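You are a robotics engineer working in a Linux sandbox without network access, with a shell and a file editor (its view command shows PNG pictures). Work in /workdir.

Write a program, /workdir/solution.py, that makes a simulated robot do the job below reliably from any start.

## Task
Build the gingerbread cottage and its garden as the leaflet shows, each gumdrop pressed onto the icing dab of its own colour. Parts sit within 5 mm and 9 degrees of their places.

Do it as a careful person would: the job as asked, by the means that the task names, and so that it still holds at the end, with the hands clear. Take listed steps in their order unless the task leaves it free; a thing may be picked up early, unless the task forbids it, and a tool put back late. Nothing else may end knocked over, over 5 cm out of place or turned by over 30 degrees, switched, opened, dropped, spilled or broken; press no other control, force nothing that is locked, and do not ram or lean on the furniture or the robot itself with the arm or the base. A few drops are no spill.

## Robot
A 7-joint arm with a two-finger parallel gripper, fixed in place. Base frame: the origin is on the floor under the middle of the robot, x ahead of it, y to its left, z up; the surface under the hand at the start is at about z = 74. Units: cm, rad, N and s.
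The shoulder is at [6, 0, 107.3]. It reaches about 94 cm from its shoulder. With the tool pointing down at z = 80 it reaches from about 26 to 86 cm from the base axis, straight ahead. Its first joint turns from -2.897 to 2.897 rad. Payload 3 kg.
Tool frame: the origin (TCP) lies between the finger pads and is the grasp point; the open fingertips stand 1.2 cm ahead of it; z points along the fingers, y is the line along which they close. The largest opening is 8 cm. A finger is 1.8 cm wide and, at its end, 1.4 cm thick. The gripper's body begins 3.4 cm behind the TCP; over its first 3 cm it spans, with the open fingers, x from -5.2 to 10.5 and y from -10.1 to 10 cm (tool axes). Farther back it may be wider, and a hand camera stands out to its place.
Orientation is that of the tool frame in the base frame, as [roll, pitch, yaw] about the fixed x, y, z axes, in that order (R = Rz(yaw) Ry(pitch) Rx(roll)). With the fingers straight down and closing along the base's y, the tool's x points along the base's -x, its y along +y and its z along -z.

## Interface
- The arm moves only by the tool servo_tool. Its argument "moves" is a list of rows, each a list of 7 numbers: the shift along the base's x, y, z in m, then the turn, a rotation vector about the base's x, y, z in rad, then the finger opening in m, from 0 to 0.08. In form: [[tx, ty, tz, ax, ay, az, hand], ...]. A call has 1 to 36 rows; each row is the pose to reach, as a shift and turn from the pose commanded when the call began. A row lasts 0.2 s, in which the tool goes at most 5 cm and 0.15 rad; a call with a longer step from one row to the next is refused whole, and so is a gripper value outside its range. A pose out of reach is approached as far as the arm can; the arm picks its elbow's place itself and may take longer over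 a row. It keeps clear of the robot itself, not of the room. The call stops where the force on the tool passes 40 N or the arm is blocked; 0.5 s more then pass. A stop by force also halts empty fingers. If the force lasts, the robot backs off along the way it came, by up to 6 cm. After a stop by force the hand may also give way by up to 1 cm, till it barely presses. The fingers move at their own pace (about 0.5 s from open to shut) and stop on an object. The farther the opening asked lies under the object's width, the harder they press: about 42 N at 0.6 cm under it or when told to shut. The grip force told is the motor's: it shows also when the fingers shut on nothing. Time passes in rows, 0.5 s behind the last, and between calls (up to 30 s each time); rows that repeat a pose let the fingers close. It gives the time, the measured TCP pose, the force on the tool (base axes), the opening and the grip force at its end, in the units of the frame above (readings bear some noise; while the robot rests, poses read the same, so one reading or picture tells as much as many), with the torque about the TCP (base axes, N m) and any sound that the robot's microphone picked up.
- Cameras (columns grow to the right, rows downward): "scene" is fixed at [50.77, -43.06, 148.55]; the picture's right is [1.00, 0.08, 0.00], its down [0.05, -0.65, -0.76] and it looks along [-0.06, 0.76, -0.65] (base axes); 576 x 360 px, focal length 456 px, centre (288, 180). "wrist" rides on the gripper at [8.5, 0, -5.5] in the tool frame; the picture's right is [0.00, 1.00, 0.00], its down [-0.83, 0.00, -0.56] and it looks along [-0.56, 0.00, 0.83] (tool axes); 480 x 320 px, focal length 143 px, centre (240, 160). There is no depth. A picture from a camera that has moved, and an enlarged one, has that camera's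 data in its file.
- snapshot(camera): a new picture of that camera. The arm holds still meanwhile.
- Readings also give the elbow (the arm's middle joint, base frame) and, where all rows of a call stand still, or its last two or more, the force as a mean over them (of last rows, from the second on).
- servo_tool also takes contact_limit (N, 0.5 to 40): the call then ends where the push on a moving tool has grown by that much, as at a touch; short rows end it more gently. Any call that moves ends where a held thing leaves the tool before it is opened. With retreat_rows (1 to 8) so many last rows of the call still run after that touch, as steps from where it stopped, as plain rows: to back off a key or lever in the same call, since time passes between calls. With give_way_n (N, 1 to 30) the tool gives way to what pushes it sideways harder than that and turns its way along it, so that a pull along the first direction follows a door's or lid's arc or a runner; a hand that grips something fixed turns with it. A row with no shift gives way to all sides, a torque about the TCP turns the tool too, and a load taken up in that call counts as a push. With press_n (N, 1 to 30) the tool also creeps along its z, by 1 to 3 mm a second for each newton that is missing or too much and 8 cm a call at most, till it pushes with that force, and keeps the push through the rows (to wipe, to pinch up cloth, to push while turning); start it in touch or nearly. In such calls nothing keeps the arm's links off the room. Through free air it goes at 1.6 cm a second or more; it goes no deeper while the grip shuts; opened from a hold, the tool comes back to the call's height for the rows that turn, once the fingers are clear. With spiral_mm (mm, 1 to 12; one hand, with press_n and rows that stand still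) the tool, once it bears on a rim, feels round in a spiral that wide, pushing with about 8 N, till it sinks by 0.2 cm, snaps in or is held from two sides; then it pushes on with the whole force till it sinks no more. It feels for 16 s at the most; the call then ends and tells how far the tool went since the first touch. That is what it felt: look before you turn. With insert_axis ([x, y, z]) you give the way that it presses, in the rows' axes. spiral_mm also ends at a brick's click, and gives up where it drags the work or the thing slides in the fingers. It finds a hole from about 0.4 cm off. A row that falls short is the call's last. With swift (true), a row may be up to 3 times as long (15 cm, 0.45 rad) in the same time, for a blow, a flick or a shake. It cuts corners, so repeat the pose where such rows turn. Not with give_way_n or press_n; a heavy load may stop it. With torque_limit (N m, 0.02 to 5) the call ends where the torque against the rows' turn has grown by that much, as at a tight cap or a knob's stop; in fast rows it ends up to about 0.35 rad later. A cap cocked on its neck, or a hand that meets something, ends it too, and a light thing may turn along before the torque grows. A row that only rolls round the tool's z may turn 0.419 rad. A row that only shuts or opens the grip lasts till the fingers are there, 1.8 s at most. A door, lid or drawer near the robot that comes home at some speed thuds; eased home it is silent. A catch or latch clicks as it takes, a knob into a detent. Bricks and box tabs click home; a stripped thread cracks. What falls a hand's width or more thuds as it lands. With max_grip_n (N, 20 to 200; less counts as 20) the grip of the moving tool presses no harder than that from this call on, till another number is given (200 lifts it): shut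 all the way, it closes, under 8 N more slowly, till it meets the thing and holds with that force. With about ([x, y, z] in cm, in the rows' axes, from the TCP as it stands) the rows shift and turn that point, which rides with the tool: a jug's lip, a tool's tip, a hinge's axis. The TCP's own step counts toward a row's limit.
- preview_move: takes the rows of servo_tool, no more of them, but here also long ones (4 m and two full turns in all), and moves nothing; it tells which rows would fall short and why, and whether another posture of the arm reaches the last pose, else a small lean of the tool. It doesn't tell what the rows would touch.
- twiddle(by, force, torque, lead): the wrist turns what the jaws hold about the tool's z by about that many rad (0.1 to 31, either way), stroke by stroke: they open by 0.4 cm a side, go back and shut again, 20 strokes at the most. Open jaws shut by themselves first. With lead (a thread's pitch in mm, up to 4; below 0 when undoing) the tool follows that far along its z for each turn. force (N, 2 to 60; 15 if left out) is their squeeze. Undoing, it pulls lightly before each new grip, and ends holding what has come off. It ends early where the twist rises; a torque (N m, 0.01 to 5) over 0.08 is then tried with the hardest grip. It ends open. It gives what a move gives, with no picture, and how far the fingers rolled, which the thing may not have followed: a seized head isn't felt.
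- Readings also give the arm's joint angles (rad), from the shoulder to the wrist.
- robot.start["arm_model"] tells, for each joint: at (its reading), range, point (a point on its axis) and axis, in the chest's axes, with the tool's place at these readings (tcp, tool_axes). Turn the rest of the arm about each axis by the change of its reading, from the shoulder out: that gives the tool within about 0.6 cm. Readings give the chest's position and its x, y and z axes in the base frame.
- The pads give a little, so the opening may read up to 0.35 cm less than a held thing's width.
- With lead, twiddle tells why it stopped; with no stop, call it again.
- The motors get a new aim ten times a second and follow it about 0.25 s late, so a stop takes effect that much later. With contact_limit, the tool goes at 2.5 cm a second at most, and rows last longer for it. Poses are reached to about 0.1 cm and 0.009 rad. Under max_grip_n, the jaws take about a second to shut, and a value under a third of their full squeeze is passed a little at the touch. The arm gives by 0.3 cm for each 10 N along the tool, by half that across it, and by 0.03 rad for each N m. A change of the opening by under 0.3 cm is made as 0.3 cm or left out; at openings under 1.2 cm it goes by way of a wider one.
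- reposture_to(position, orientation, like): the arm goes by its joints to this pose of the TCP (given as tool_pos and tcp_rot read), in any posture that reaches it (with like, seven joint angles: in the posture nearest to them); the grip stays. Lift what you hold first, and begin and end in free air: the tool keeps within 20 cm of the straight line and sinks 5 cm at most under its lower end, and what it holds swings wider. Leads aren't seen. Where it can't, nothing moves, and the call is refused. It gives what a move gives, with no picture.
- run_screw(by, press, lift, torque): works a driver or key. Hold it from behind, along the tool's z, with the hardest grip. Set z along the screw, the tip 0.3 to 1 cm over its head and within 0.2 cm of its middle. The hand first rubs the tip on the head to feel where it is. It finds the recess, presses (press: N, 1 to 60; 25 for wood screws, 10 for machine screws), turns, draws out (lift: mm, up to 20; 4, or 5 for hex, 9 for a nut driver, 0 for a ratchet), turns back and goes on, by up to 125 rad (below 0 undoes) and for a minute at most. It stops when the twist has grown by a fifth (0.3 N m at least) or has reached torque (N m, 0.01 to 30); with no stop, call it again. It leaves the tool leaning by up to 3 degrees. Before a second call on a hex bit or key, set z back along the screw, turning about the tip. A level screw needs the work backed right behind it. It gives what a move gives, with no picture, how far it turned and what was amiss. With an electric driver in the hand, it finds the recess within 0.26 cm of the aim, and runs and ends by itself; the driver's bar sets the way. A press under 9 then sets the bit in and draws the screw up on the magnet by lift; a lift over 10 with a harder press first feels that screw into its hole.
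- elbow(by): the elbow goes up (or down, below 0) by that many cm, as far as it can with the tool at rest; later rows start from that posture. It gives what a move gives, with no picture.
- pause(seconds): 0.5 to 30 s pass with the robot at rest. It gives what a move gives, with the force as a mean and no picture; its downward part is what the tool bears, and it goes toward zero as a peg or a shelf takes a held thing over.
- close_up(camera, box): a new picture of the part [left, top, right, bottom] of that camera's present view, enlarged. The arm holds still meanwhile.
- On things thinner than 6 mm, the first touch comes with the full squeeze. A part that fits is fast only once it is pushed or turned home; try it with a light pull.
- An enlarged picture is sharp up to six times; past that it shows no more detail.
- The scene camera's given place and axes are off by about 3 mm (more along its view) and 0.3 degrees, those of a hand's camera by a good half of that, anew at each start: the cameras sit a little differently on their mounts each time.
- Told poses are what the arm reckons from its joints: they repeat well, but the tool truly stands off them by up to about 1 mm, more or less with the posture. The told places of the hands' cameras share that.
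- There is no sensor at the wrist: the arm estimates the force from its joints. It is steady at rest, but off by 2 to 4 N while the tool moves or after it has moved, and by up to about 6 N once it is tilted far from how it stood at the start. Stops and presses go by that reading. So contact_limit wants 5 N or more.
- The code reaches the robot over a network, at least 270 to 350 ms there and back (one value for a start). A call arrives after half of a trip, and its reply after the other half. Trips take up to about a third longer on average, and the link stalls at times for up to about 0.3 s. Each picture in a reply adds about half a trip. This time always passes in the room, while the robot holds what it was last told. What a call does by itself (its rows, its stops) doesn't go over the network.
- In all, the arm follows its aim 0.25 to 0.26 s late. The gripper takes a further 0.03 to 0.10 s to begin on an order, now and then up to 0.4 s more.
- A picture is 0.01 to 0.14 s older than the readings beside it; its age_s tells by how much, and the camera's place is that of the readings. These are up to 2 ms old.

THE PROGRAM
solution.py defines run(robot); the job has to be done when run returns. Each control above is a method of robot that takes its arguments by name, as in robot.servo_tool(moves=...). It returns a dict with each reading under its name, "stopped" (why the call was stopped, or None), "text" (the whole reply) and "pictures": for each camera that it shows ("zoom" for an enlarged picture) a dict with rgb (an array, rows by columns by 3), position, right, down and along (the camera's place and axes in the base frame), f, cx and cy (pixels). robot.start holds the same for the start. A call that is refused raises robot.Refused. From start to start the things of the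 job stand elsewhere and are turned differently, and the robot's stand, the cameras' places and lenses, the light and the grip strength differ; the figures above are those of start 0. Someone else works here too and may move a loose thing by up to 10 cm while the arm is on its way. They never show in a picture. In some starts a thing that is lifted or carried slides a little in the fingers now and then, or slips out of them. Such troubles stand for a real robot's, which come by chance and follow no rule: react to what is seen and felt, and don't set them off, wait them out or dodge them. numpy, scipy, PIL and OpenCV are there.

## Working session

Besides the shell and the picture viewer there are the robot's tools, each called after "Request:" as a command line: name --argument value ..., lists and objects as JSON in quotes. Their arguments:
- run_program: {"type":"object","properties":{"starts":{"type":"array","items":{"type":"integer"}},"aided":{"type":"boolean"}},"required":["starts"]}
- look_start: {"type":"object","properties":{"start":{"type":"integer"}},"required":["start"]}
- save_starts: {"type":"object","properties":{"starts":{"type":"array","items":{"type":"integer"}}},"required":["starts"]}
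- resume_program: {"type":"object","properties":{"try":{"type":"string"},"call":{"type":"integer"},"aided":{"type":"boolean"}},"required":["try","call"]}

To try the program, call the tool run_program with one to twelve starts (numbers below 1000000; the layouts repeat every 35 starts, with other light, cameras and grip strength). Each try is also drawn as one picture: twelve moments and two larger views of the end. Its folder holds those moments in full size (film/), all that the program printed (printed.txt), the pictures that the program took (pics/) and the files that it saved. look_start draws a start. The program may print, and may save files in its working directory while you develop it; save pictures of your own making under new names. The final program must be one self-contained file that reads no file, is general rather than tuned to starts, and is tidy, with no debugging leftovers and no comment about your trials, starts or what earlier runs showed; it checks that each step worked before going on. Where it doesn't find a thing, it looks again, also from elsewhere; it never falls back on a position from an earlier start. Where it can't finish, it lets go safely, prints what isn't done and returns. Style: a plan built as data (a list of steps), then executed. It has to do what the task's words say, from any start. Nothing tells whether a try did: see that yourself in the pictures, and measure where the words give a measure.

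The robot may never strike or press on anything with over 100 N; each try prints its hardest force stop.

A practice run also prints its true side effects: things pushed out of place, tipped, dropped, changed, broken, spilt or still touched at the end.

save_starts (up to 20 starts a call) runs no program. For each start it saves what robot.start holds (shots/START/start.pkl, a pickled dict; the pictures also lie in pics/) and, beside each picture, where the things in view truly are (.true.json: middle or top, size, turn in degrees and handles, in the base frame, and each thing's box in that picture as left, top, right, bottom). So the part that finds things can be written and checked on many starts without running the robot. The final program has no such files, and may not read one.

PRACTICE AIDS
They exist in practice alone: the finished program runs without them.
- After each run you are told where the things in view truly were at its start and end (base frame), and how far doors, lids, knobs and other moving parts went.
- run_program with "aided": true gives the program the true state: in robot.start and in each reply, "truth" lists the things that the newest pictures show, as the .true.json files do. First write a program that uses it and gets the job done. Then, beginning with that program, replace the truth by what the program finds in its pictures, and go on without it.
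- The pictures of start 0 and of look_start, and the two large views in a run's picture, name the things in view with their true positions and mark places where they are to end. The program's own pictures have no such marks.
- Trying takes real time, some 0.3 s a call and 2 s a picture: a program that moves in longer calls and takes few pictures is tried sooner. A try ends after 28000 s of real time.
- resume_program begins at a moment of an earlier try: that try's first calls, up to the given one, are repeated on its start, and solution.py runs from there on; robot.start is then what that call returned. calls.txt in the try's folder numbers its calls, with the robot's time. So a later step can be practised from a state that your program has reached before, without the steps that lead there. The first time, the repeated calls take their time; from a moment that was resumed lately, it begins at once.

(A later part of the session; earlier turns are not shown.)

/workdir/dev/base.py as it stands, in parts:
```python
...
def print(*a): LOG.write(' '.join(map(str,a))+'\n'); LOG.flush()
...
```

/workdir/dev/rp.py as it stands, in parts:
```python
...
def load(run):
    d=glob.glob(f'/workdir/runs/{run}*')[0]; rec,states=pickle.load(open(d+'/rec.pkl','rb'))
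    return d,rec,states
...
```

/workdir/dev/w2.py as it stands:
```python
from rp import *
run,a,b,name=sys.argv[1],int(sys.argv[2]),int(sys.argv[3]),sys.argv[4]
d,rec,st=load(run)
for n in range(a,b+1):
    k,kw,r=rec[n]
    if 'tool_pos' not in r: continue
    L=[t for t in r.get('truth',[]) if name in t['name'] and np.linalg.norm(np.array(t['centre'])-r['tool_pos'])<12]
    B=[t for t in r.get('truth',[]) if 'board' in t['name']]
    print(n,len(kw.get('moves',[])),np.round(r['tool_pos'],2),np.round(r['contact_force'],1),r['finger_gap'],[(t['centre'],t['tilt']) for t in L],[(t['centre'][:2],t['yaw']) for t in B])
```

```bash
cd /workdir && cat dev/res.sh; cat dev/x_push.py; sed -n '/^98 /,/^112 /p' runs/045_start123/log.txt; sed -n '100,112p' runs/045_start123/calls.txt | cut -c1-200; ls runs | grep -i -E "res|_call" | head; python3 dev/w2.py 045_start123 102 109 doorway; grep -n crash runs/*/log.txt | cut -c1-120
```

```text
for r in runs/$1*; do grep RES $r/log.txt | grep -v BLOCK| sed -E 's/>[^>! ]*>[^>! ]* \|//g; s/0\.([0-9])/.\1/g; s/RES//' ; echo; done

def _run(robot):
    b=Builder(robot); b.survey(); arm=b.arm
    for k in (8,10,4,0):
        step=PLAN[k]
        thing=next(t for t in b.things if t.name==step.part and not t.placed)
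        try:
            goal=b.take(thing,step,[]); way=step.way(thing.shape,goal); b.hover(goal,way); b.gauge(goal,way); b.line_up(goal,way)
        except Trouble as t:
            print(step.part,t); b.recover(); continue
        T0=b.reach_for(way.descent[0]); T1=b.reach_for(way.descent[1]); arm.move(T0,T0,T1,T1,step=.3)
        D=(b.board.T@goal)[:3,0]; p0=arm.tool[:3,3].copy(); f0=arm.force.copy(); arm.heard=''; o=f'{step.part}: '
        for n in range(1,8):
            T=shift(*D*.08*n)@T1; arm.follow([T,T,T])
            o+=f'{.08*n:.2f}:{(arm.tool[:3,3]-p0)@D:.2f} F{(arm.force-f0)@D:.1f} | '
            if 'crash' in arm.heard: o+='CRASH'; break
        else:
            arm.move(*[shift(*D*.4)@b.reach_for(T) for T in way.descent[2:3]*2],*[b.reach_for(T) for T in way.descent[3:]*2],step=.2)
            o+=f' end {np.round((inv(b.reach_for(way.descent[3]))@arm.tool)[:3,3],2)} {arm.heard[-30:]}'
        b.let_go(); B0=b.board.T.copy()
        try: b.inspect(thing,goal); o+=f' ok {np.round((inv(B0)@b.board.T)[:3,3],2)}'
        except Trouble as t: o+=str(t)
        print(o); thing.placed=True; thing.carrier,thing.local=b.board,goal
98 refit board 1.0 [0.048 0.117 0.028] [0.0 -0.0 0.002]
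98 examine 0.993 [-0.02 -0.038 -0.041] [-0.006 0.002 -0.004]
98 inspect 0.044 0.007
98 === STEP doorway gable clock 190.8
100 spot big rack 0.82 [0.25 0.0 0.001]
100 refit big rack 0.914 [-0.113 0.013 0.001] [0.0 0.0 -0.012]
100 choose doorway gable 0.045 [-0.045 0.0 8.997] 0.149 0.989
104 refit doorway gable 0.957 [-0.05 0.0 -0.0] [0.004 0.0 0.0]
107 SOUND heard: crash
107 gripped 0.65 24.0
110 refit board 0.99 [-0.08 0.001 -0.01] [-0.0 0.0 0.004]
110 site 0.955 [0.045 0.041 -0.005 -0.002]
110 sight True 0.0 0.0 [0.0 0.0 0.0] [0.0 0.0 0.0 0.0]
113 site 0.982 [-0.01 -0.045 -0.007 -0.002]
113 sight True 0.0 0.0 [0.0 0.0 0.0] [0.0 0.0 0.0 0.0]
113 entry [-0.02 0.061 -0.001] 0.103
114 stage None -0.057 -0.1 [0.019 0.048 0.061]
118 refit board 0.989 [0.035 -0.015 0.028] [0.0 -0.0 0.002]
121 refit board 0.812 [0.012 -0.034 -0.02] [-0.001 0.0 0.003]
121 trouble the doorway gable isn't where it should be
124 spot board 0.565 [-0.312 0.0 0.001]
124 refit board 0.959 [0.031 0.188 -0.002] [0.0 0.0 0.001]
126 refit board 0.962 [0.023 0.066 0.001] [-0.0 -0.0 0.001]
129 refit board 0.98 [0.143 -0.01 0.012] [0.001 0.0 -0.002]
129 trouble the doorway gable isn't where it should be
132 spot board 0.548 [0.0 0.0 -0.011]
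132 refit board 0.941 [-0.045 -0.08 0.001] [0.0 -0.0 -0.002]
134 refit board 1.0 [0.051 0.079 0.012] [0.0 0.0 0.0]
137 refit board 0.902 [-0.023 -0.027 -0.019] [-0.0 0.0 0.001]
137 trouble the doorway gable isn't where it should be
140 spot board 0.582 [0.0 0.0 0.005]
140 refit board 0.959 [-0.12 -0.007 -0.003] [0.0 0.0 -0.001]
142 refit board 0.963 [0.01 0.036 0.002] [-0.0 0.0 0.002]
145 refit board 0.97 [0.094 -0.0 0.012] [0.001 -0.0 -0.001]
145 trouble the doorway gable isn't where it should be
148 spot board 0.557 [0.0 -0.312 -0.011]
148 refit board 0.943 [-0.23 0.152 -0.0] [0.0 -0.0 -0.002]
150 refit board 1.0 [0.041 0.084 0.014] [0.0 0.0 0.001]
153 refit board 0.903 [-0.032 -0.043 -0.017] [-0.001 0.0 0.001]
153 trouble the doorway gable isn't where it should be
156 spot board 0.583 [0.0 0.0 0.003]
156 refit board 0.944 [-0.12 0.019 -0.002] [0.0 0.0 -0.001]
158 refit board 0.949 [0.016 0.023 0.002] [-0.0 0.0 0.003]
161 refit board 0.939 [0.148 -0.021 0.006] [0.001 -0.0 -0.001]
161 trouble the doorway gable isn't where it should be
163 END clock 350.2
100 195.1 s close_up
101 196.7 s servo_tool
102 198.0 s servo_tool
103 204.7 s servo_tool
104 205.1 s close_up
105 206.5 s servo_tool
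106 208.3 s servo_tool
107 209.8 s servo_tool
108 211.4 s servo_tool
109 216.2 s servo_tool
110 216.5 s close_up
111 218.2 s servo_tool
112 219.4 s servo_tool
102 1 [31.38 72.16 98.43] [ 1.7 -0.2 -0.8] 1.5 [] [([51.9, 50.2], -44.0)]
103 29 [28.6  77.68 87.36] [ 0.8 -0.7 -1.2] 1.5 [([28.6, 77.6, 79.7], 0)] [([51.9, 50.2], -44.0)]
105 2 [28.63 77.54 85.78] [ 2.   1.6 -0.4] 1.5 [([28.6, 77.6, 79.7], 0)] [([51.9, 50.2], -44.0)]
106 5 [28.61 77.54 83.79] [ 0.3 -0.3 -0.8] 1.5 [([28.6, 77.6, 79.7], 0)] [([51.9, 50.2], -44.0)]
107 1 [28.6  77.55 83.75] [ 0.2  0.7 -1.6] 0.65 [] [([51.9, 50.2], -44.0)]
108 4 [28.6  77.53 87.25] [ 1.3  0.8 -1.9] 0.65 [] [([51.9, 50.2], -44.0)]
109 19 [47.8  52.5  96.34] [ 0.7  1.6 -1.6] 0.65 [] [([51.9, 50.2], -44.0)]
runs/008_start20/log.txt:13:   EXTRA ['heard: crash']
runs/008_start20/log.txt:30:   EXTRA ['heard: crash']
runs/008_start20/log.txt:39:   EXTRA ['heard: crash']
runs/008_start20/log.txt:48:   EXTRA ['heard: crash']
runs/011_start20/log.txt:6:   EXTRA ['heard: crash']
runs/011_start20/log.txt:26:   EXTRA ['heard: crash']
runs/011_start20/log.txt:34:   EXTRA ['heard: crash']
runs/011_start20/log.txt:79:   EXTRA ['heard: crash']
runs/011_start20/log.txt:87:   EXTRA ['heard: crash']
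runs/011_start20/log.txt:109:   EXTRA ['heard: crash']
runs/011_start20/log.txt:144:   EXTRA ['heard: crash']
runs/011_start26/log.txt:8:   EXTRA ['heard: crash']
runs/011_start26/log.txt:19:   EXTRA ['heard: crash']
runs/011_start26/log.txt:90:   EXTRA ['heard: crash', 'stopped in row 1: the held thing left the tool; the commanded pos
runs/011_start26/log.txt:173:   EXTRA ['heard: crash']
runs/011_start27/log.txt:69:   EXTRA ['heard: crash', 'stopped in row 1: the held thing left the tool; the commanded pos
runs/011_start27/log.txt:141:   EXTRA ['heard: crash', 'stopped in row 1: the held thing left the tool; the commanded po
runs/011_start27/log.txt:193:   EXTRA ['heard: crash']
runs/011_start27/log.txt:228:   EXTRA ['heard: crash']
runs/019_start26/log.txt:59:   EXTRA ['heard: crash']
runs/021_start27/log.txt:158:   EXTRA ['heard: crash']
runs/030_start71/log.txt:17:21 SOUND heard: crash
runs/030_start79/log.txt:17:21 SOUND heard: crash
runs/031_start106/log.txt:194:242 SOUND heard: crash
runs/036_start106/log.txt:29:54 SOUND heard: crash
runs/036_start106/log.txt:46:83 SOUND heard: crash
runs/036_start106/log.txt:87:151 SOUND heard: crash
runs/039_start111/log.txt:44:73 SOUND heard: crash
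runs/039_start112/log.txt:36:61 SOUND heard: crash
runs/039_start113/log.txt:26:41 SOUND heard: crash
runs/040_start112/log.txt:28:45 SOUND heard: crash
runs/040_start113/log.txt:28:45 SOUND heard: crash
runs/041_start112/log.txt:129:199 SOUND heard: crash
runs/042_start119/log.txt:88:135 SOUND heard: crash
runs/042_start121/log.txt:223:361 SOUND heard: crash
runs/045_start123/log.txt:75:107 SOUND heard: crash
runs/045_start125/log.txt:200:273 SOUND heard: crash
```

```bash
cd /workdir/dev && python3 v1.py 045_start123 98-112 raw
```

```text
(no output)
```

View /workdir/pics/m.png

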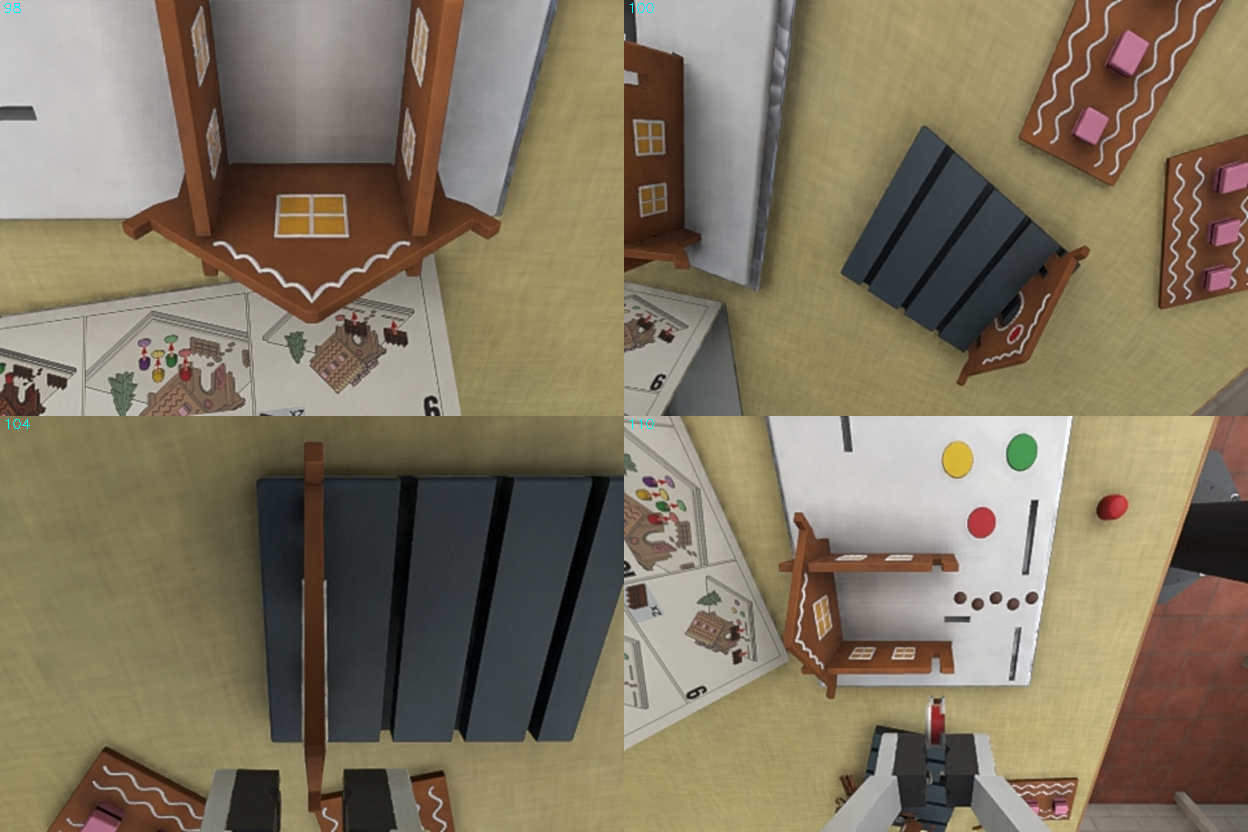

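```bash
cd /workdir && head -50 runs/008_start20/log.txt | cut -c1-190; sed -n '/^def run/,$p' runs/008_start20/solution.py | head -60
```

```text
gingerbread fence [0.55, 0.55, 0.55, 0.5, 0.5, 0.45, 0.4]
move 13 err [ 0.02 -0.04 -0.03] [0.0032 0.0034 0.0034] None [0.7, 0.8, -0.1] 1.58 0.1 t 3.3 2.27
move 3 err [0.02 0.07 0.07] [-0.0069 -0.0059 -0.0036] None [0.5, -0.7, 0.6] 1.58 0.1 t 4.8 0.86
move 1 err [-0.05  0.03 -0.11] [ 0.0009  0.0061 -0.0036] None [0.3, 0.4, 0.3] 1.58 0.1 t 6.5 0.98
G 0.55
move 1 err [ 0.   -0.05  0.09] [ 0.0022 -0.0048  0.0034] None [0.5, 0.1, 0.7] 0.59 1.8 t 8.2 1.95
move 1 err [ 0.01  0.02 -0.02] [0.0013 0.0022 0.0034] None [1.0, -0.4, -0.8] 0.59 1.4 t 9.3 1.82
move 1 err [-0.01  0.01  0.01] [ 0.0012  0.0032 -0.0046] None [-0.7, 0.9, 0.1] 0.59 1.8 t 10.4 1.71
move 1 err [-0.01 -0.01  0.03] [-0.0031 -0.0044  0.0004] None [0.4, 0.2, 0.9] 1.6 0.0 t 11.5 1.22
G 0.55
move 1 err [-0.02 -0.02 -0.09] [-0.0031 -0.0044  0.0004] None [0.1, 0.3, 0.1] 0.59 0.2 t 13.1 1.63
move 1 err [0.02 0.01 0.03] [ 0.0031  0.0044 -0.0016] None [1.0, 0.0, -0.9] 0.85 20.7 t 14.6 2.43
   EXTRA ['heard: crash']
move 1 err [ 0.04  0.05 -0.02] [0.0051 0.0047 0.0004] None [-0.1, 0.4, 1.0] 0.85 20.5 t 15.7 0.91
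move 1 err [ 0.02 -0.05  0.06] [-0.003  -0.0054 -0.0016] None [-0.6, -0.5, 0.7] 1.55 0.0 t 17.3 1.11
move 4 err [-0.01 -0.01  0.01] [-0.0056 -0.0007  0.0004] None [0.1, -0.5, -0.3] 1.55 0.2 t 19.0 0.85
forked tree half [0.55, 0.55, 0.5, 0.5, 0.45, 0.4, 0.35]
move 4 err [ 0.02  0.05 -0.07] [0.0055 0.0007 0.0034] None [1.0, 0.3, -0.1] 1.55 0.0 t 20.7 1.68
move 2 err [ 0.   -0.05  0.01] [0.0016 0.0002 0.0014] None [1.4, -0.8, 0.3] 1.55 0.0 t 21.9 0.76
move 1 err [-0.09 -0.01  0.01] [-0.0046 -0.0005 -0.0056] None [0.8, 1.1, 1.4] 1.55 0.0 t 23.6 1.05
G 0.55
move 1 err [0.04 0.01 0.  ] [-0.0006 -0.0001  0.0024] None [1.3, 0.5, 0.8] 0.59 3.6 t 24.8 1.6
move 1 err [ 0.02 -0.01  0.  ] [0.0016 0.0002 0.0024] None [0.3, -0.8, 0.8] 0.59 2.9 t 25.9 1.87
move 1 err [-0.05 -0.02  0.05] [0.0004 0.0001 0.0034] None [0.3, -0.3, 0.5] 0.59 3.6 t 27.0 1.52
move 1 err [ 0.03  0.07 -0.01] [-0.0006 -0.0001 -0.0056] None [1.0, -0.4, -0.7] 1.6 0.1 t 28.1 1.3
G 0.55
move 1 err [-0.01 -0.02  0.01] [0.0004 0.0001 0.0034] None [0.9, -0.5, 1.0] 0.59 0.1 t 29.2 1.46
move 1 err [-0.04 -0.05 -0.02] [ 0.0026  0.0003 -0.0066] None [1.4, 0.2, -0.8] 0.59 0.2 t 30.3 2.09
move 1 err [ 0.03 -0.01 -0.04] [0.0013 0.0022 0.0034] None [1.5, 0.7, -1.0] 0.72 20.4 t 31.9 2.77
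   EXTRA ['heard: crash']
move 1 err [ 0.03 -0.01  0.01] [-0.0068  0.0012  0.0034] None [0.7, 0.2, 0.7] 1.64 0.1 t 33.5 1.35
move 3 err [0.03 0.05 0.08] [-0.0006 -0.0001 -0.0046] None [0.3, 1.0, 0.0] 1.64 0.1 t 35.0 0.89
doorway gable [0.5, 0.45, 0.4, 0.35, 0.3, 0.25, 0.2]
move 18 err [-0.02 -0.01 -0.01] [ 0.0035 -0.001  -0.0023] None [1.3, -0.4, 0.1] 1.64 0.0 t 39.6 2.59
move 2 err [-0.04 -0.01 -0.01] [-0.0003 -0.003   0.0007] None [0.2, 0.7, 0.7] 1.64 0.0 t 41.0 1.61
move 1 err [ 0.02 -0.02 -0.02] [-0.0024 -0.0024  0.0007] None [-0.2, 0.8, 1.2] 1.64 0.1 t 42.6 0.85
G 0.5
move 1 err [ 0.04  0.06 -0.09] [-0.0015  0.0004 -0.0003] None [0.0, 0.4, 0.0] 0.76 19.3 t 44.4 1.82
   EXTRA ['heard: crash']
move 1 err [-0.03 -0.03  0.08] [-0.0015  0.0004 -0.0003] None [0.3, 1.0, 0.3] 1.57 0.1 t 46.0 1.54
move 2 err [-0.09 -0.02  0.02] [0.0048 0.0038 0.0017] None [-0.1, -1.2, -0.1] 1.57 0.1 t 47.5 1.64
gingerbread side wall [0.5, 0.45, 0.4, 0.35, 0.3, 0.25, 0.2]
move 3 err [ 0.06 -0.05 -0.03] [ 0.0006 -0.0002 -0.0003] None [0.8, 1.2, -0.2] 1.57 0.1 t 49.1 0.97
move 3 err [0.04 0.11 0.01] [ 0.0006 -0.0002 -0.0003] None [0.0, 0.4, -0.1] 1.57 0.0 t 50.6 0.89
move 1 err [ 0.   -0.05 -0.01] [-0.0015  0.0004 -0.0003] None [0.6, -0.2, 1.0] 1.57 0.0 t 52.3 1.0
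G 0.5
move 1 err [0.01 0.02 0.01] [-0.0015  0.0004 -0.0003] None [0.3, -1.0, 1.8] 0.56 34.0 t 53.4 1.24
   EXTRA ['heard: crash']
move 1 err [-0.06  0.01 -0.06] [-0.0015  0.0004 -0.0003] None [1.0, 0.0, -0.6] 0.52 32.8 t 54.5 1.7
move 1 err [0.03 0.03 0.09] [-0.0015  0.0004 -0.0003] None [1.2, -0.3, 0.2] 0.52 33.4 t 55.6 1.27
def run(robot):
    a=A(robot)
    T=robot.start['truth']
    def get(n,i=0): return sorted([t for t in T if n in t['name']],key=lambda t:abs(t['centre'][1]))[i]
    for t,dz,gaps,kw in ((get('fence',0),.2,[.55,.55,.55,.5,.5,.45,.4],{}),(get('forked'),.4,[.55,.55,.5,.5,.45,.4,.35],{}),(get('doorway'),.6,[.5,.45,.4,.35,.3,.25,.2],{}),(get('side wall',0),.2,[.5,.45,.4,.35,.3,.25,.2],{'max_grip_n':20}),(get('pointed'),1.0,[.5,.45,.4,.35,.3,.25,.2],{'max_grip_n':20})):
        print(t['name'],gaps)
        R=orient(np.radians(t['yaw'])); g=np.array(t['centre']); g[2]=t['foot_top_z'][1]-dz
        a.move([g[0],g[1],92],R,gap=1.6)
        a.move(g+[0,0,2],R)
        a.move(g,R,contact_limit=8)
        for gap in gaps:
            print('G',gap)
            r=a.move(g,R,gap=gap,**kw)
            if abs(r['finger_gap']-.59)>.05: break
            r=a.move(g+[0,0,.6],R)
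            r=a.move(g+[0,0,.05],R)
            if abs(r['finger_gap']-.59)>.05: break
            a.move(g,R,gap=1.6)
        a.move(g,R,gap=1.6)
        a.move([g[0],g[1],92],R)
```

```bash
cd /workdir && ls runs | head -30 | tr '\n' ' '; for r in runs/006* runs/007* runs/009*; do echo "== $r"; grep -c . $r/calls.txt; grep -n "max_grip" $r/solution.py | cut -c1-170; cat $r/printed.txt $r/log.txt 2>/dev/null| grep -v "^move.* 2\.[0-9]* 0\.[0-9] t" | head -24 | cut -c1-150; done
```

```text
003_start3 004_start3 005_start20 006_start20 007_start20 008_start20 009_start20 010_start20 011_start20 011_start26 011_start27 012_start20 013_start1 013_start20 013_start55 014_start20 014_start55 015_start20 016_start20 016_start55 016_start90 017_start1 017_start16 017_start19 017_start26 017_start27 017_start7 018_start20 019_start1 019_start19 == runs/006_start20
124
56:        a.move(g,R,gap=0,max_grip_n=20); a.move(g,R)
3.90 times; it has an f, cx and cy of its own 0.55
move 1 err [-0.01  0.06  0.07] [0.0052 0.0016 0.0067] None [1.7, -0.4, 2.7] 0.58 22.1 t 9.4 2.32
move 1 err [-0.02 -0.05  0.02] [-0.0037  0.     -0.0013] None [0.1, -0.3, -0.3] 0.61 23.5 t 11.2 3.59
move 4 err [ 0.05  0.04 -0.05] [-0.0035  0.001  -0.0013] None [0.2, 0.8, -0.4] 0.61 23.9 t 13.7 7.06
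move 4 err [ 0.   -0.04 -0.06] [ 0.0046  0.0028 -0.0023] None [-0.7, 0.8, -1.0] 0.61 23.7 t 15.9 3.27
move 7 err [-0.01  0.01  0.04] [-0.0006 -0.002   0.0036] None [1.2, 0.3, -0.2] 0.61 23.7 t 19.0 6.13
move 23 err [ 0.02  0.04 -0.01] [ 0.0027  0.0046 -0.0015] None [0.8, 1.2, -0.4] 0.61 24.5 t 24.4 13.15
move 23 err [-0.04  0.01 -0.07] [ 0.0016  0.003  -0.0076] None [0.8, -0.8, -0.5] 0.61 24.4 t 30.5 13.06
move 11 err [ 0.05 -0.09  0.15] [ 0.0044 -0.0013  0.0017] None [0.9, -0.1, 0.0] 0.61 23.6 t 34.4 8.01
move 3 err [-0.03  0.08 -0.06] [-0.0059 -0.0004  0.0017] None [0.3, -1.1, 0.7] 0.61 23.2 t 36.6 3.57
move 1 err [ 0.02 -0.05 -0.04] [0.004  0.0009 0.0017] None [1.2, -0.1, -0.6] 0.61 23.7 t 37.7 1.61
move 1 err [-0.01 -0.05  0.06] [0.004  0.0009 0.0017] None [0.2, 0.0, -0.1] 0.61 23.7 t 39.8 2.99
4.10 times; it has an f, cx and cy of its own 0.61
move 1 err [-0.03 -0.03  0.01] [ 0.0045 -0.0044 -0.0003] None [-0.2, -0.2, 0.0] 0.0 0.2 t 51.5 1.42
move 1 err [-0.03 -0.01  0.  ] [-0.0061  0.0028 -0.0003] None [0.9, 0.0, 0.1] 0.0 0.0 t 52.6 0.84
move 5 err [ 0.05 -0.02  0.01] [ 0.0043 -0.0054  0.0007] None [1.2, -0.2, 0.7] 0.0 0.2 t 54.5 1.41
move 4 err [0.02 0.04 0.07] [-0.0063  0.0018 -0.0003] None [0.0, 0.6, 0.0] 0.0 0.1 t 56.7 0.95
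move 5 err [-0.04 -0.09 -0.08] [0.0016 0.002  0.0016] None [0.6, 0.1, 0.6] 0.0 0.0 t 58.7 1.01
move 23 err [-0.03  0.08 -0.04] [-0.003   0.0019 -0.0016] None [2.6, 2.0, 0.8] 0.0 0.1 t 64.2 3.16
move 23 err [0.05 0.01 0.06] [ 0.0016 -0.     -0.0086] None [1.7, 0.3, -0.2] 0.0 0.0 t 70.2 3.76
move 8 err [-0.01 -0.02 -0.01] [-0.0043 -0.0019  0.0067] None [-0.1, -0.3, 0.9] 0.0 0.1 t 73.4 2.32
move 4 err [0.02 0.04 0.07] [-0.001   0.0024 -0.0033] None [0.2, 1.1, 0.5] 0.0 0.1 t 75.9 1.62
move 1 err [ 0.01  0.02 -0.05] [-0.0004  0.0043 -0.0033] None [0.4, 0.3, 0.5] 0.0 0.2 t 77.0 0.94
move 1 err [-0.01 -0.02  0.03] [ 0.0002 -0.0052  0.0067] None [1.2, 0.9, 1.3] 0.0 0.0 t 79.1 1.45
== runs/007_start20
98
doorway gable [0.6]
move 8 err [-0.02 -0.01  0.05] [-0.0035  0.001  -0.0013] None [1.3, 0.4, 0.6] 1.58 0.1 t 2.3 1.51
move 2 err [ 0.02 -0.03  0.02] [-0.0021 -0.0015 -0.0013] None [1.2, -0.1, 0.4] 1.58 0.1 t 3.6 0.85
move 1 err [ 0.01  0.03 -0.09] [ 0.0062  0.0013 -0.0003] None [0.9, -0.2, 1.3] 1.58 0.1 t 5.3 1.15
move 1 err [0.01 0.06 0.04] [-0.0035  0.001  -0.0003] None [0.9, 0.2, 0.5] 0.59 1.6 t 7.0 1.13
clock: 8.9 tool_pos: [63.22, 38.86, 83.95] tcp_rot: [-3.14, 0.0, 2.862] contact_force: [0.7, 0.1, 0.7] mean force: [0.72, 0.21, 0.64] ft_torque: [0.08
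move 1 err [-0.01 -0.05 -0.05] [-0.0035  0.001  -0.0003] None [1.2, 0.7, -0.9] 0.59 2.0 t 10.5 1.77
move 1 err [0.   0.03 0.02] [0.0062 0.0013 0.0007] None [1.2, 0.2, 0.0] 0.59 1.7 t 12.1 2.12
move 1 err [ 0.   -0.02  0.  ] [-0.0029 -0.0044 -0.0003] None [0.1, -0.1, 0.9] 1.6 0.0 t 13.8 2.2
move 3 err [-0.04  0.01 -0.03] [-0.0015  0.0004 -0.0003] None [0.9, 0.8, 0.4] 1.6 0.1 t 15.2 1.4
window gable [0.5]
move 1 err [0.03 0.13 0.05] [0.0046 0.0029 0.0017] None [0.3, 0.9, 0.4] 1.6 0.0 t 17.1 1.8
move 2 err [-0.01 -0.16 -0.01] [-0.0021 -0.0015  0.0017] None [0.1, -0.3, 0.3] 1.6 0.0 t 19.1 1.38
move 1 err [-0.02  0.01  0.05] [-0.0021 -0.0015  0.0017] None [0.8, -0.5, -0.1] 1.6 0.1 t 21.0 1.26
move 1 err [ 0.    0.01 -0.08] [-0.0021 -0.0015  0.0017] None [0.5, 0.0, -0.1] 0.59 7.6 t 23.3 2.41
clock: 25.1 tool_pos: [62.18, 35.22, 83.97] tcp_rot: [-3.14, 0.002, 2.864] contact_force: [0.5, -0.1, 0.0] mean force: [0.52, -0.01, -0.03] ft_torque:
move 1 err [-0.01 -0.04  0.01] [ 0.0056 -0.0006 -0.0073] None [-0.1, 0.1, -0.7] 0.59 8.0 t 26.8 1.98
move 1 err [0.01 0.02 0.08] [0.0059 0.0004 0.0037] None [0.3, -0.4, -0.7] 0.59 7.1 t 28.4 1.67
move 1 err [-0.01  0.   -0.02] [-0.004  -0.0009  0.0017] None [0.4, -1.3, 0.5] 1.6 0.0 t 29.9 1.98
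move 2 err [-0.03 -0.04 -0.05] [-0.004  -0.0009  0.0037] None [0.1, 0.4, -1.1] 1.6 0.1 t 31.3 1.35
gingerbread side wall [0.6]
move 2 err [-0.02  0.1  -0.03] [ 0.0059  0.0077 -0.0034] None [0.6, -0.5, -0.1] 1.6 0.1 t 32.6 1.32
move 3 err [ 0.11 -0.06  0.02] [-0.0032 -0.0053 -0.0033] None [1.1, 0.8, -0.1] 1.6 0.0 t 34.1 1.25
move 1 err [0.   0.01 0.  ] [-0.0032 -0.0053 -0.0033] None [0.5, -0.9, 0.4] 1.6 0.0 t 35.8 1.17
== runs/009_start20
170
air
1.6>1.58/0.0/1.1s 0.7>0.76/0.1/1.3s 0.7>0.76/0.0/1.1s 0.7>0.76/0.1/1.0s
1.6>1.57/0.1/1.1s 0.6>0.52/0.2/1.3s 0.6>0.52/0.0/1.1s 0.6>0.52/0.1/1.0s
1.6>1.64/0.1/1.3s 0.55>0.45/0.0/1.3s 0.55>0.45/0.1/1.0s 0.55>0.45/0.1/1.1s
1.6>1.55/0.2/1.3s 0.55>0.50/0.0/1.3s 0.55>0.50/0.1/1.1s 0.55>0.50/0.1/1.1s
1.6>1.60/0.0/1.3s 0.5>0.41/0.2/1.3s 0.5>0.41/0.1/1.1s 0.5>0.41/0.2/1.1s
1.6>1.62/0.2/1.1s 0.5>0.43/0.1/1.3s 0.5>0.43/0.0/1.1s 0.5>0.43/0.0/1.0s
1.6>1.64/0.0/1.1s 0.45>0.47/0.0/1.1s 0.45>0.47/0.1/1.1s 0.45>0.47/0.2/1.0s
1.6>1.57/0.1/1.4s 0.4>0.32/0.1/1.3s 0.4>0.32/0.0/1.1s 0.4>0.32/0.1/1.1s
1.6>1.64/0.2/1.0s 0.3>0.25/0.2/1.3s 0.3>0.25/0.0/1.2s 0.3>0.25/0.0/1.0s
1.6>1.57/0.1/1.1s 0.2>0.11/0.1/1.2s 0.2>0.11/0.0/1.1s 0.2>0.11/0.1/1.1s
small steps 1.6>1.60/0.0/1.3s 1.5>1.60/0.0/1.2s 1.4>1.31/0.2/1.6s 1.3>1.31/0.0/1.0s 1.0>1.01/0.0/1.6s 0.9>1.01/0.0/1.1s 0.8>0.83/0.0/1.6s 0.7>0.83/0.1
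move 14 err [ 0.02 -0.12 -0.02] [ 0.0074 -0.0027  0.0036] None [1.3, 0.4, 0.2] 7.99 0.2 t 66.8 2.2
move 4 err [-0.    0.    0.02] [-0.0052  0.001  -0.0014] None [1.2, 0.3, 0.6] 7.99 0.0 t 68.5 1.03
move 1 err [-0.02  0.09 -0.03] [-0.0054  0.003  -0.0004] None [1.1, -0.8, 0.1] 7.99 0.0 t 71.1 1.28
5.0>7.45/38.1/1.9s
8.0>7.99/0.1/1.3s 7.45>7.51/4.1/1.1s 7.45>7.45/37.2/1.1s 7.45>7.45/36.8/0.9s 7.45>7.45/37.5/1.1s
8.0>7.99/0.0/1.2s 7.45>7.51/3.7/1.2s 7.45>7.45/37.2/1.0s 7.45>7.45/37.7/0.9s 7.45>7.45/37.2/1.2s
8.0>7.99/0.1/1.2s 7.42>7.49/18.9/1.3s 7.42>7.49/18.6/1.1s 7.42>7.49/18.3/1.0s 7.42>7.49/19.1/1.1s
8.0>7.99/0.1/1.3s 7.42>7.49/18.6/1.1s 7.42>7.49/18.9/1.1s 7.42>7.49/18.6/1.1s 7.42>7.49/19.2/1.1s
8.0>7.99/0.0/1.1s 7.39>7.49/18.6/1.1s 7.39>7.49/18.5/1.1s 7.39>7.49/17.8/1.1s 7.39>7.49/18.4/1.0s
8.0>7.99/0.1/1.2s 7.39>7.49/18.4/1.5s 7.39>7.49/18.5/1.1s 7.39>7.49/18.6/1.1s 7.39>7.49/18.7/1.0s
8.0>7.99/0.1/1.4s 7.36>7.49/19.2/1.2s 7.36>7.49/19.0/1.1s 7.36>7.49/18.9/1.1s 7.36>7.49/18.9/1.2s
8.0>7.99/0.1/1.4s 7.36>7.49/19.1/1.4s 7.36>7.49/18.4/1.1s 7.36>7.49/19.3/1.1s 7.36>7.49/18.5/1.0s
```

```bash
cd /workdir && for r in runs/012* ; do echo "== $r"; grep -c . $r/calls.txt; done; r=$(ls -d runs/012* | head -1); sed -n '/^def run/,$p' $r/solution.py | head -50; head -50 $r/log.txt | cut -c1-170
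```

```text
== runs/012_start20
244
def run(robot):
    a=A(robot)
    T=robot.start['truth']
    def get(n,i=0): return sorted([t for t in T if n in t['name']],key=lambda t:abs(t['centre'][1]))[i]
    def G(gs,dz=0,**kw):
        t0=a.last['clock']; a.gap=gs[-1]
        r=a.last=robot.servo_tool(moves=[[0,0,dz/100,0,0,0,g/100] for g in gs],**kw)
        return '%.2f/%.0f/%.1f%s'%(r['finger_gap'],r['finger_force'],r['clock']-t0,'!' if 'heard' in r['text'] else '')
    def P():
        r=a.last=robot.pause(seconds=.5); return '%.2f'%r['finger_gap']
    for s in (.8,.9,1.2,1.6,2,3,5,8):
        print('from',s,'pure ',*[G([s])+'>'+G([.45])+'>'+P()+' ' for k in range(4)])
        print('from',s,'shift',*[G([s],-.5)+'>'+G([.45],.5)+'>'+P()+' ' for k in range(4)])
    print('ramp',*[G([2.])+'>'+G([1.6,1.2,.8,.45])+'>'+P()+' ' for k in range(4)])
    print('ramp2',*[G([2.])+'>'+G([.8,.8,.8,.8,.45,.45])+'>'+P()+' ' for k in range(4)])
    print('maxg',*[G([1.2])+'>'+G([.45],max_grip_n=20)+'>'+P()+' ' for k in range(4)])
    print('maxg8',*[G([4])+'>'+G([.45],.1)+'>'+P()+'>'+G([.45],-.1)+' ' for k in range(4)])
from 0.8 pure  0.79/0/1.3>0.38/0/1.3>0.38  0.76/0/1.1>0.47/0/1.6>0.47  0.74/0/1.5>0.47/0/1.6>0.47  0.70/0/1.5>0.38/0/1.3>0.38 
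from 0.8 shift 0.76/0/1.6>0.49/0/1.6>0.49  0.77/0/1.1>0.36/0/1.6>0.36  0.72/0/1.1>0.43/0/1.6>0.43  0.86/0/1.1>0.50/0/1.6>0.50 
from 0.9 pure  0.83/0/1.6>0.50/0/1.5>0.50  0.83/0/1.6>0.47/0/1.6>0.47  0.92/0/1.2>0.43/0/1.5>0.43  0.86/0/1.2>0.52/0/1.5>0.52 
from 0.9 shift 0.85/0/1.1>0.36/0/1.6>0.36  0.92/0/1.6>0.49/0/1.6>0.49  0.97/0/1.6>0.49/0/1.6>0.49  0.95/0/1.7>0.38/0/1.7>0.38 
from 1.2 pure  1.19/0/1.2>0.34/0/1.5>0.34  1.15/0/1.5>0.50/0/1.1>0.50  1.21/0/1.3>0.40/0/1.3>0.40  1.21/0/1.1>0.40/0/1.3>0.40 
from 1.2 shift 1.21/0/1.6>0.40/0/1.6>0.40  1.21/0/1.7>0.40/0/1.1>0.40  1.21/0/1.7>0.40/0/1.5>0.40  1.21/0/1.1>0.40/0/1.6>0.40 
from 1.6 pure  1.60/0/1.2>0.40/0/1.4>0.40  1.60/0/1.4>0.40/0/1.3>0.40  1.60/0/1.3>0.41/0/1.5>0.41  1.60/0/1.3>0.41/0/1.3>0.41 
from 1.6 shift 1.60/0/1.1>0.43/0/1.1>0.43  1.64/0/1.1>0.45/0/1.5>0.45  1.55/0/1.6>0.50/0/1.2>0.50  1.60/0/1.1>0.40/0/1.6>0.40 
from 2 pure  2.00/0/1.4>0.40/0/1.3>0.40  2.00/0/1.2>0.41/0/1.5>0.41  2.02/0/1.5>0.41/0/1.3>0.41  2.02/0/1.2>0.43/0/1.1>0.43 
from 2 shift 2.03/0/1.1>0.49/0/1.6>0.49  1.98/0/1.6>0.36/0/1.6>0.36  1.96/0/1.5>0.50/0/1.1>0.50  2.02/0/1.6>0.43/0/1.6>0.43 
from 3 pure  3.02/0/1.4>0.47/0/1.3>0.47  2.95/0/1.3>0.52/0/1.3>0.52  3.02/0/1.3>0.43/0/1.3>0.43  3.04/0/1.3>0.49/0/1.3>0.49 
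from 3 shift 2.99/0/1.6>0.36/0/1.6>0.36  2.95/0/1.6>0.50/0/1.1>0.50  3.01/0/1.7>0.41/0/1.6>0.41  3.02/0/1.6>0.45/0/1.6>0.45 
from 5 pure  4.97/0/1.5>0.38/0/1.3>0.38  4.97/0/1.3>0.54/0/1.3>0.54  5.02/0/1.5>0.49/0/1.5>0.49  4.97/0/1.3>0.40/0/1.7>0.40 
from 5 shift 4.99/0/1.6>0.41/0/1.1>0.41  4.97/0/1.1>0.50/0/1.6>0.50  5.02/0/1.6>0.43/0/1.6>0.43  4.97/0/1.6>0.38/0/1.1>0.38 
from 8 pure  7.97/0/1.5>0.41/0/1.6>0.41  7.99/0/1.5>0.41/0/1.5>0.41  7.99/0/1.5>0.52/0/1.5>0.52  7.99/0/1.6>0.41/0/1.4>0.41 
from 8 shift 7.99/0/1.6>0.45/0/1.6>0.45  7.99/0/1.6>0.41/0/1.6>0.41  7.99/0/1.6>0.40/0/1.7>0.40  7.99/0/1.6>0.45/0/1.1>0.45 
ramp 2.05/0/1.3>0.38/0/2.5>0.38  1.98/0/1.2>0.40/0/2.2>0.40  2.00/0/1.3>0.47/0/2.2>0.47  1.96/0/1.2>0.47/0/2.2>0.47 
ramp2 1.96/0/1.3>0.49/0/2.5>0.49  2.00/0/1.4>0.40/0/2.9>0.40  2.00/0/1.2>0.41/0/2.1>0.41  2.02/0/1.3>0.45/0/2.8>0.45 
maxg 1.15/0/1.3>0.70/0/1.1>0.40  1.21/0/1.3>0.61/0/1.9>0.61  1.21/0/1.3>0.58/0/1.8>0.58  1.19/0/1.3>0.47/0/1.8>0.47 
maxg8 3.98/0/1.3>0.67/0/2.8>0.54>0.54/0/1.0  4.03/0/1.3>0.47/0/2.5>0.47>0.47/0/1.1  3.98/0/1.3>0.38/0/3.5>0.38>0.38/0/1.1  3.98/0/1.2>0.76/0/2.4>0.45>0.45/0/1.1 
```

```bash
cd /workdir/dev && cat > /tmp/a.py <<'E'
import sys; sys.path.insert(0,'/workdir/dev')
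from rp import *
import collections
for d in sorted(glob.glob('/workdir/runs/0[34]*')):
    if not os.path.exists(d+'/rec.pkl') or d.split('/')[-1][:3]<'037': continue
    rec,st=pickle.load(open(d+'/rec.pkl','rb')); o=d.split('/')[-1][:3]+'_'+d.split('start')[-1]+' '
    prev=None; last=None
    for n,(k,kw,r) in enumerate(rec):
        if k=='servo_tool':
            g=round(kw['moves'][-1][6]*100,2)
            if g==0.46 and prev!=0.46:
                dt=r['clock']-last['clock'] if rec[n-1][0]=='servo_tool' else -1
                o+=f"{last['finger_gap']:.2f}>{r['finger_gap']:.2f}/{r['finger_force']:.1f}/{dt:.1f}"[0:].replace('0.','.')+('!' if 'crash' in r['text'] else '')+' '
            prev=g; last=r
    print(o)
E
python3 /tmp/a.py
```

```text
037_111 1.50>.58/5.0/1.0 
037_112 1.50>.58/6.6/1.2 
037_113 1.51>.58/6.8/1.3 1.51>.58/7.4/1.1 
038_111 1.50>.58/4.9/1.2 
038_112 1.50>.58/6.6/1.2 1.50>.58/6.4/1.2 1.31>.58/5.8/1.2 1.31>.58/6.9/1.2 1.50>.58/7.0/1.0 1.50>.58/7.4/1.4 1.50>.58/7.4/1.2 1.50>.58/6.9/1.2 
038_113 1.51>.58/6.9/1.1 1.51>.58/6.9/1.0 1.30>.55/6.8/1.2 1.30>.55/7.0/1.3 1.30>.55/6.5/1.3 1.30>.55/6.4/1.1 1.30>.55/5.8/1.1 1.51>.58/8.2/1.3 1.51>.58/7.8/1.2 1.51>.58/7.8/1.3 1.51>.58/8.0/1.3 1.51>.58/7.7/1.3 
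038_114 1.49>.59/4.2/1.3 1.49>.59/3.6/1.3 1.49>.59/3.7/1.2 1.30>.59/3.6/1.0 1.30>.59/3.2/1.3 1.49>.59/3.8/1.4 1.49>.59/4.3/1.2 1.49>.59/3.8/1.2 1.49>.59/3.8/1.2 1.49>.59/3.9/1.2 1.49>.59/3.8/1.3 1.49>.59/3.4/1.2 
039_111 1.50>.58/4.7/1.1 1.48>.36/.1/1.2 1.50>.58/5.7/1.2 1.49>.56/4.8/1.2 1.46>.40/.1/1.6! 
039_112 1.50>.58/6.3/1.2 1.50>.58/7.0/1.2 1.47>.54/.1/1.2 1.44>.38/.1/1.6! 
039_113 1.51>.58/7.1/1.3 1.48>.41/.0/1.7! 
039_114 1.49>.59/3.4/1.2 1.49>.59/4.7/1.2 1.49>.59/5.0/1.3 1.47>.38/.0/1.4 1.49>.59/3.9/1.1 1.49>.59/3.9/1.3 1.49>.59/4.1/1.3 1.47>.38/.1/1.2 1.30>.59/3.3/1.1 1.28>.59/4.3/1.3 1.28>.38/.2/1.3 
040_111 1.50>.58/4.7/1.1 1.50>.58/6.2/1.2 1.30>.58/5.2/1.2 1.50>.59/5.9/1.2 1.49>.59/6.0/1.2 1.50>.59/5.9/1.2 1.49>.59/6.2/1.1 1.50>.59/6.2/1.2 
040_112 1.50>.58/6.6/1.3 1.47>.38/.0/1.5! 
040_113 1.51>.58/7.4/1.3 1.48>.41/.0/1.7! 
040_114 1.49>.59/4.2/1.3 1.49>.59/4.4/1.2 1.49>.59/4.2/1.3 1.49>.59/4.3/1.3 1.30>.59/3.6/1.1 1.28>.59/4.1/1.4 1.28>.59/4.7/1.3 1.28>.59/4.1/1.3 1.28>.59/3.9/1.2 1.30>.59/3.3/1.3 1.28>.59/4.5/1.3 1.28>.59/4.4/1.0 1.28>.59/4.2/1.4 1.28>.59/4.0/1.1 1.30>.59/4.3/1.4 1.28>.59/4.0/1.3 1.49>.59/3.9/1.3 1.49>.61/3.7/1.3 1.49>.59/3.9/1.3 1.49>.59/3.4/1.2 1.49>.61/3.7/1.3 
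041_112 1.50>.58/6.7/1.2 1.50>.58/6.5/1.3 1.50>.58/6.1/1.2 1.50>.58/6.9/1.3 1.50>.61/7.2/1.0 1.50>.61/7.8/1.0 1.31>.58/6.7/1.2 
041_113 1.51>.58/7.1/1.2 1.51>.58/7.0/1.2 1.51>.61/8.7/1.2 1.51>.61/8.3/1.1 1.30>.58/7.3/1.2 1.51>.58/7.8/1.2 1.51>.58/7.4/1.3 1.51>.58/8.0/1.3 
041_114 1.49>.59/4.2/1.3 1.49>.59/3.6/1.4 1.49>.59/3.7/1.2 1.49>.61/3.6/1.1 1.49>.61/4.2/1.4 1.30>.59/4.0/1.1 
042_115 1.50>.57/7.2/1.3 1.50>.57/7.8/1.2 1.50>.60/8.7/1.2 1.50>.60/8.3/1.2 1.31>.57/7.1/1.3 1.50>.60/8.4/1.3 1.50>.60/8.1/1.3 1.50>.60/8.5/1.2 1.50>.60/7.8/1.3 
042_116 1.49>.58/6.2/1.2 1.49>.58/5.4/1.0 1.49>.59/6.0/1.2 1.49>.59/6.2/1.3 1.30>.58/5.0/1.3 1.49>.59/5.5/1.1 1.49>.59/6.1/1.4 1.49>.59/6.0/1.2 1.49>.59/5.9/1.3 
042_117 1.50>.59/5.7/1.2 1.50>.59/6.0/1.4 1.50>.60/6.8/1.2 1.50>.60/6.8/1.2 1.30>.56/5.4/1.0 
042_118 1.50>.57/5.0/1.2 1.50>.57/5.0/1.2 1.50>.60/5.3/1.2 1.50>.60/5.4/1.0 1.30>.57/4.8/1.2 1.50>.59/4.8/1.2 1.50>.59/5.8/1.2 1.50>.59/5.7/1.2 1.50>.59/5.2/1.2 1.50>.59/5.4/1.2 
042_119 1.50>.57/7.1/1.0 1.50>.57/6.8/1.0 1.50>.60/7.8/1.2 1.50>.60/8.0/1.4 1.50>.40/.0/1.2! 
042_120 1.51>.58/4.2/1.2 1.51>.58/3.8/1.1 1.51>.61/4.8/1.2 1.51>.61/4.7/1.1 1.30>.58/4.1/1.3 1.51>.58/4.4/1.3 1.51>.58/4.0/1.3 1.51>.58/4.7/1.1 1.51>.61/4.6/1.2 
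042_121 1.51>.60/4.9/1.1 1.51>.57/4.9/1.2 1.51>.60/5.3/1.3 1.51>.60/5.3/1.2 1.30>.57/5.2/1.0 1.51>.60/5.2/1.3 1.51>.60/5.1/1.3 1.51>.60/5.2/1.1 1.51>.60/5.1/1.3 1.51>.60/5.7/1.3 
042_122 1.51>.58/4.6/1.1 1.51>.58/5.0/1.3 1.51>.61/5.0/1.2 1.51>.61/5.2/1.3 1.30>.58/4.0/1.1 1.51>.58/5.4/1.3 1.51>.58/4.8/1.3 1.51>.58/4.8/1.3 1.51>.58/4.9/1.3 1.51>.58/5.1/1.3 1.51>.58/4.6/1.3 1.51>.58/4.3/1.4 1.51>.58/5.2/1.3 1.51>.58/5.0/1.3 1.51>.58/4.9/1.3 
043_115 1.50>.60/8.4/1.3 1.50>.60/8.3/1.2 1.31>.57/7.5/1.2 1.50>.57/7.8/1.2 
043_121 1.51>.60/5.5/1.3 1.51>.60/5.2/1.1 1.30>.57/4.9/1.4 1.51>.57/4.8/1.0 
043_122 1.51>.58/5.1/1.4 1.51>.58/4.6/1.3 1.30>.58/4.9/1.2 1.51>.58/4.7/1.3 
044_63 
045_123 1.50>.58/5.2/1.2 1.50>.58/4.5/1.1 1.50>.60/4.9/1.2 1.50>.65/24.0/1.5! 
045_124 
045_125 1.48>.61/3.8/1.3 1.48>.61/3.7/1.2 1.48>.61/4.4/1.2 1.48>.61/4.5/1.2 1.29>.57/3.9/1.3 1.48>.61/4.2/1.2 1.48>.61/3.7/1.3 1.48>.61/4.0/1.3 1.48>.61/3.8/1.2 
045_126 1.51>.57/6.1/1.3 1.51>.57/5.9/1.3 1.51>.59/7.1/1.2 1.51>.59/6.7/1.2 1.30>.57/5.8/1.1 1.51>.59/6.6/1.3 1.51>.59/6.4/1.1 1.51>.59/5.8/1.1 1.51>.59/6.5/1.0 
045_127 1.50>.57/7.5/1.3 1.50>.57/7.1/1.1 1.50>.60/8.5/1.3 1.50>.60/8.7/1.1 1.30>.55/7.0/1.3 1.30>.57/7.9/1.3 1.30>.57/7.5/1.4 1.50>.59/8.5/1.3 
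045_132 1.49>.58/4.5/1.1 
045_154 1.50>.57/6.2/1.2 1.50>.57/6.4/1.0 1.50>.60/7.0/1.2 1.50>.60/6.9/1.4 1.31>.57/5.9/1.2 1.50>.60/6.0/1.0 1.50>.60/6.9/1.2 1.50>.60/6.6/1.2 1.50>.60/6.3/1.1 
045_156 1.49>.59/4.8/1.3 1.49>.59/5.2/1.3 1.49>.61/5.2/1.2 1.49>.61/5.4/1.3 1.49>.61/5.5/1.2 1.30>.59/4.7/1.3 1.49>.59/4.8/1.0 1.49>.61/5.1/1.3 1.49>.59/4.9/1.3 1.49>.59/5.1/1.1 
```

```bash
cd /workdir && cat > solution.py <<'E'
def run(robot):
    def go(rows,**kw):
        r=robot.servo_tool(moves=rows,**kw)
        print(r['clock'],r['tool_pos'],r['tcp_rot'],r['contact_force'],r['ft_torque'],r['finger_gap'],r['finger_force'],'CRASH' if 'crash' in r['text'] else '')
        return r
    print(robot.start['clock'],robot.start['tool_pos'],robot.start['tcp_rot'],robot.start['finger_gap'])
    robot.close_up(camera='wrist',box=[180,150,300,230])
    go([[0,0,0,0,0,0,.0046]])
    robot.close_up(camera='wrist',box=[180,150,300,230])
E
python3 - <<'E'
import pickle
rec,_=pickle.load(open('/workdir/runs/045_start123/rec.pkl','rb'))
for n in (106,107): print(rec[n][1],rec[n][2]['text'][:900])
E
```

```text
{'moves': [[0.0, 0.0, -0.005, 0.0, 0.0, 0.0, 0.015], [0.0, 0.0, -0.01, 0.0, 0.0, 0.0, 0.015], [0.0, 0.0, -0.015, 0.0, 0.0, 0.0, 0.015], [0.0, 0.0, -0.02, 0.0, 0.0, 0.0, 0.015], [-0.0001918086757525117, 0.0002916667522862326, -0.019999322743611145, 0.0, 0.0, 0.0, 0.015]], 'contact_limit': 8} clock: 208.3
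tool_pos: [28.61, 77.54, 83.79]
tcp_rot: [-3.141, -0.146, 0.587]
contact_force: [0.3, -0.3, -0.8]
ft_torque: [-0.05, -0.15, 0.19]
finger_gap: 1.5
finger_force: 0.1
joint angles: [1.161, 1.127, 0.269, 0.941, -0.4, 1.005, -2.26]
elbow: [16.7, 30.2, 113.71]
joints allow a turn about the tool's z of: [4.712, -1.396]
chest position: [0.0, -0.0, 107.3]
chest axes: [[1.0, 0.0, 0.0], [0.0, 1.0, 0.0], [0.0, 0.0, 1.0]]
{'moves': [[0.0, 0.0, 0.0, 0.0, 0.0, 0.0, 0.0046]]} clock: 209.8
tool_pos: [28.6, 77.55, 83.75]
tcp_rot: [-3.141, -0.148, 0.587]
contact_force: [0.2, 0.7, -1.6]
mean force: [0.27, 0.43, -1.48]
ft_torque: [-0.13, -0.06, 0.18]
finger_gap: 0.65
finger_force: 24.0
joint angles: [1.161, 1.127, 0.269, 0.941, -0.4, 1.005, -2.26]
elbow: [16.7, 30.2, 113.71]
joints allow a turn about the tool's z of: [4.712, -1.396]
chest position: [0.0, -0.0, 107.3]
chest axes: [[1.0, 0.0, 0.0], [0.0, 1.0, 0.0], [0.0, 0.0, 1.0]]
heard: crash
```

Request:
resume_program --try "045_start123" --call 106 --aided true

```text
start 123: the program ran to its end; ended at 211 s after 3 calls; force stops 0; side effects: gb gable0 is still touched; picture: runs/046_start123/film.png
truly, at the start (base frame, cm): iced cake board middle [51.9, 50.2, 75.1], turned -44.0 degrees; gingerbread side wall middle [32.8, 71.2, 78.2], turned 33.0 degrees; doorway gable middle [28.6, 77.6, 79.7], turned 33.0 degrees; gingerbread roof panel middle [17.2, 63.6, 75.0], turned -42.0 degrees; gingerbread fence middle [70.6, 37.9, 76.9], turned 49.0 degrees; gingerbread side wall middle [34.9, 68.0, 78.2], turned 33.0 degrees; window gable middle [30.7, 74.4, 79.7], turned 33.0 degrees; gingerbread roof panel middle [10.6, 77.3, 75.0], turned -4.0 degrees; gingerbread fence middle [73.3, 35.5, 76.9],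 turned 49.0 degrees; forked tree half middle [81.5, 28.4, 78.8], turned 49.0 degrees; pointed tree half middle [78.7, 30.8, 79.1], turned 49.0 degrees; red gingerbread door middle [76.0, 33.1, 77.3], turned 49.0 degrees; wafer roll middle [78.1, 12.8, 74.7], turned 151.0 degrees; red gumdrop middle [42.8, 35.6, 75.0], turned 127.0 degrees; yellow gumdrop middle [59.5, 18.9, 75.0], turned -75.0 degrees; green gumdrop middle [63.1, 14.6, 75.0], turned 62.0 degrees
truly, at the end (base frame, cm): iced cake board middle [51.9, 50.2, 75.1], turned -44.0 degrees; gingerbread side wall middle [54.1, 52.9, 78.4], turned -134.0 degrees; doorway gable middle [28.7, 77.6, 79.7], turned 34.0 degrees; gingerbread roof panel middle [17.2, 63.6, 75.0], turned -42.0 degrees; gingerbread fence middle [70.6, 37.9, 76.9], turned 49.0 degrees; gingerbread side wall middle [48.2, 58.8, 78.4], turned 46.0 degrees; window gable middle [54.5, 59.3, 80.9], turned -45.0 degrees; gingerbread roof panel middle [10.6, 77.3, 75.0], turned -4.0 degrees; gingerbread fence middle [73.3, 35.5, 76.9], turned 49.0 degrees; forked tree half middle [81.5, 28.4, 78.8], turned 49.0 degrees; pointed tree half middle [78.7, 30.8, 79.1], turned 49.0 degrees; red gingerbread door middle [76.0, 33.1, 77.3], turned 49.0 degrees; wafer roll middle [78.1, 12.8, 74.7], turned 151.0 degrees; red gumdrop middle [42.8, 35.6, 75.0], turned 127.0 degrees; yellow gumdrop middle [59.5, 18.9, 75.0], turned -75.0 degrees; green gumdrop middle [63.1, 14.6, 75.0], turned 62.0 degrees
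208.3 [28.63, 77.52, 83.8] [-3.141, -0.147, 0.586] 1.5
210.1 [28.63, 77.52, 83.82] [-3.141, -0.147, 0.586] [0.5, -0.4, -1.1] [0.01, -0.11, 0.16] 0.6 5.1
```

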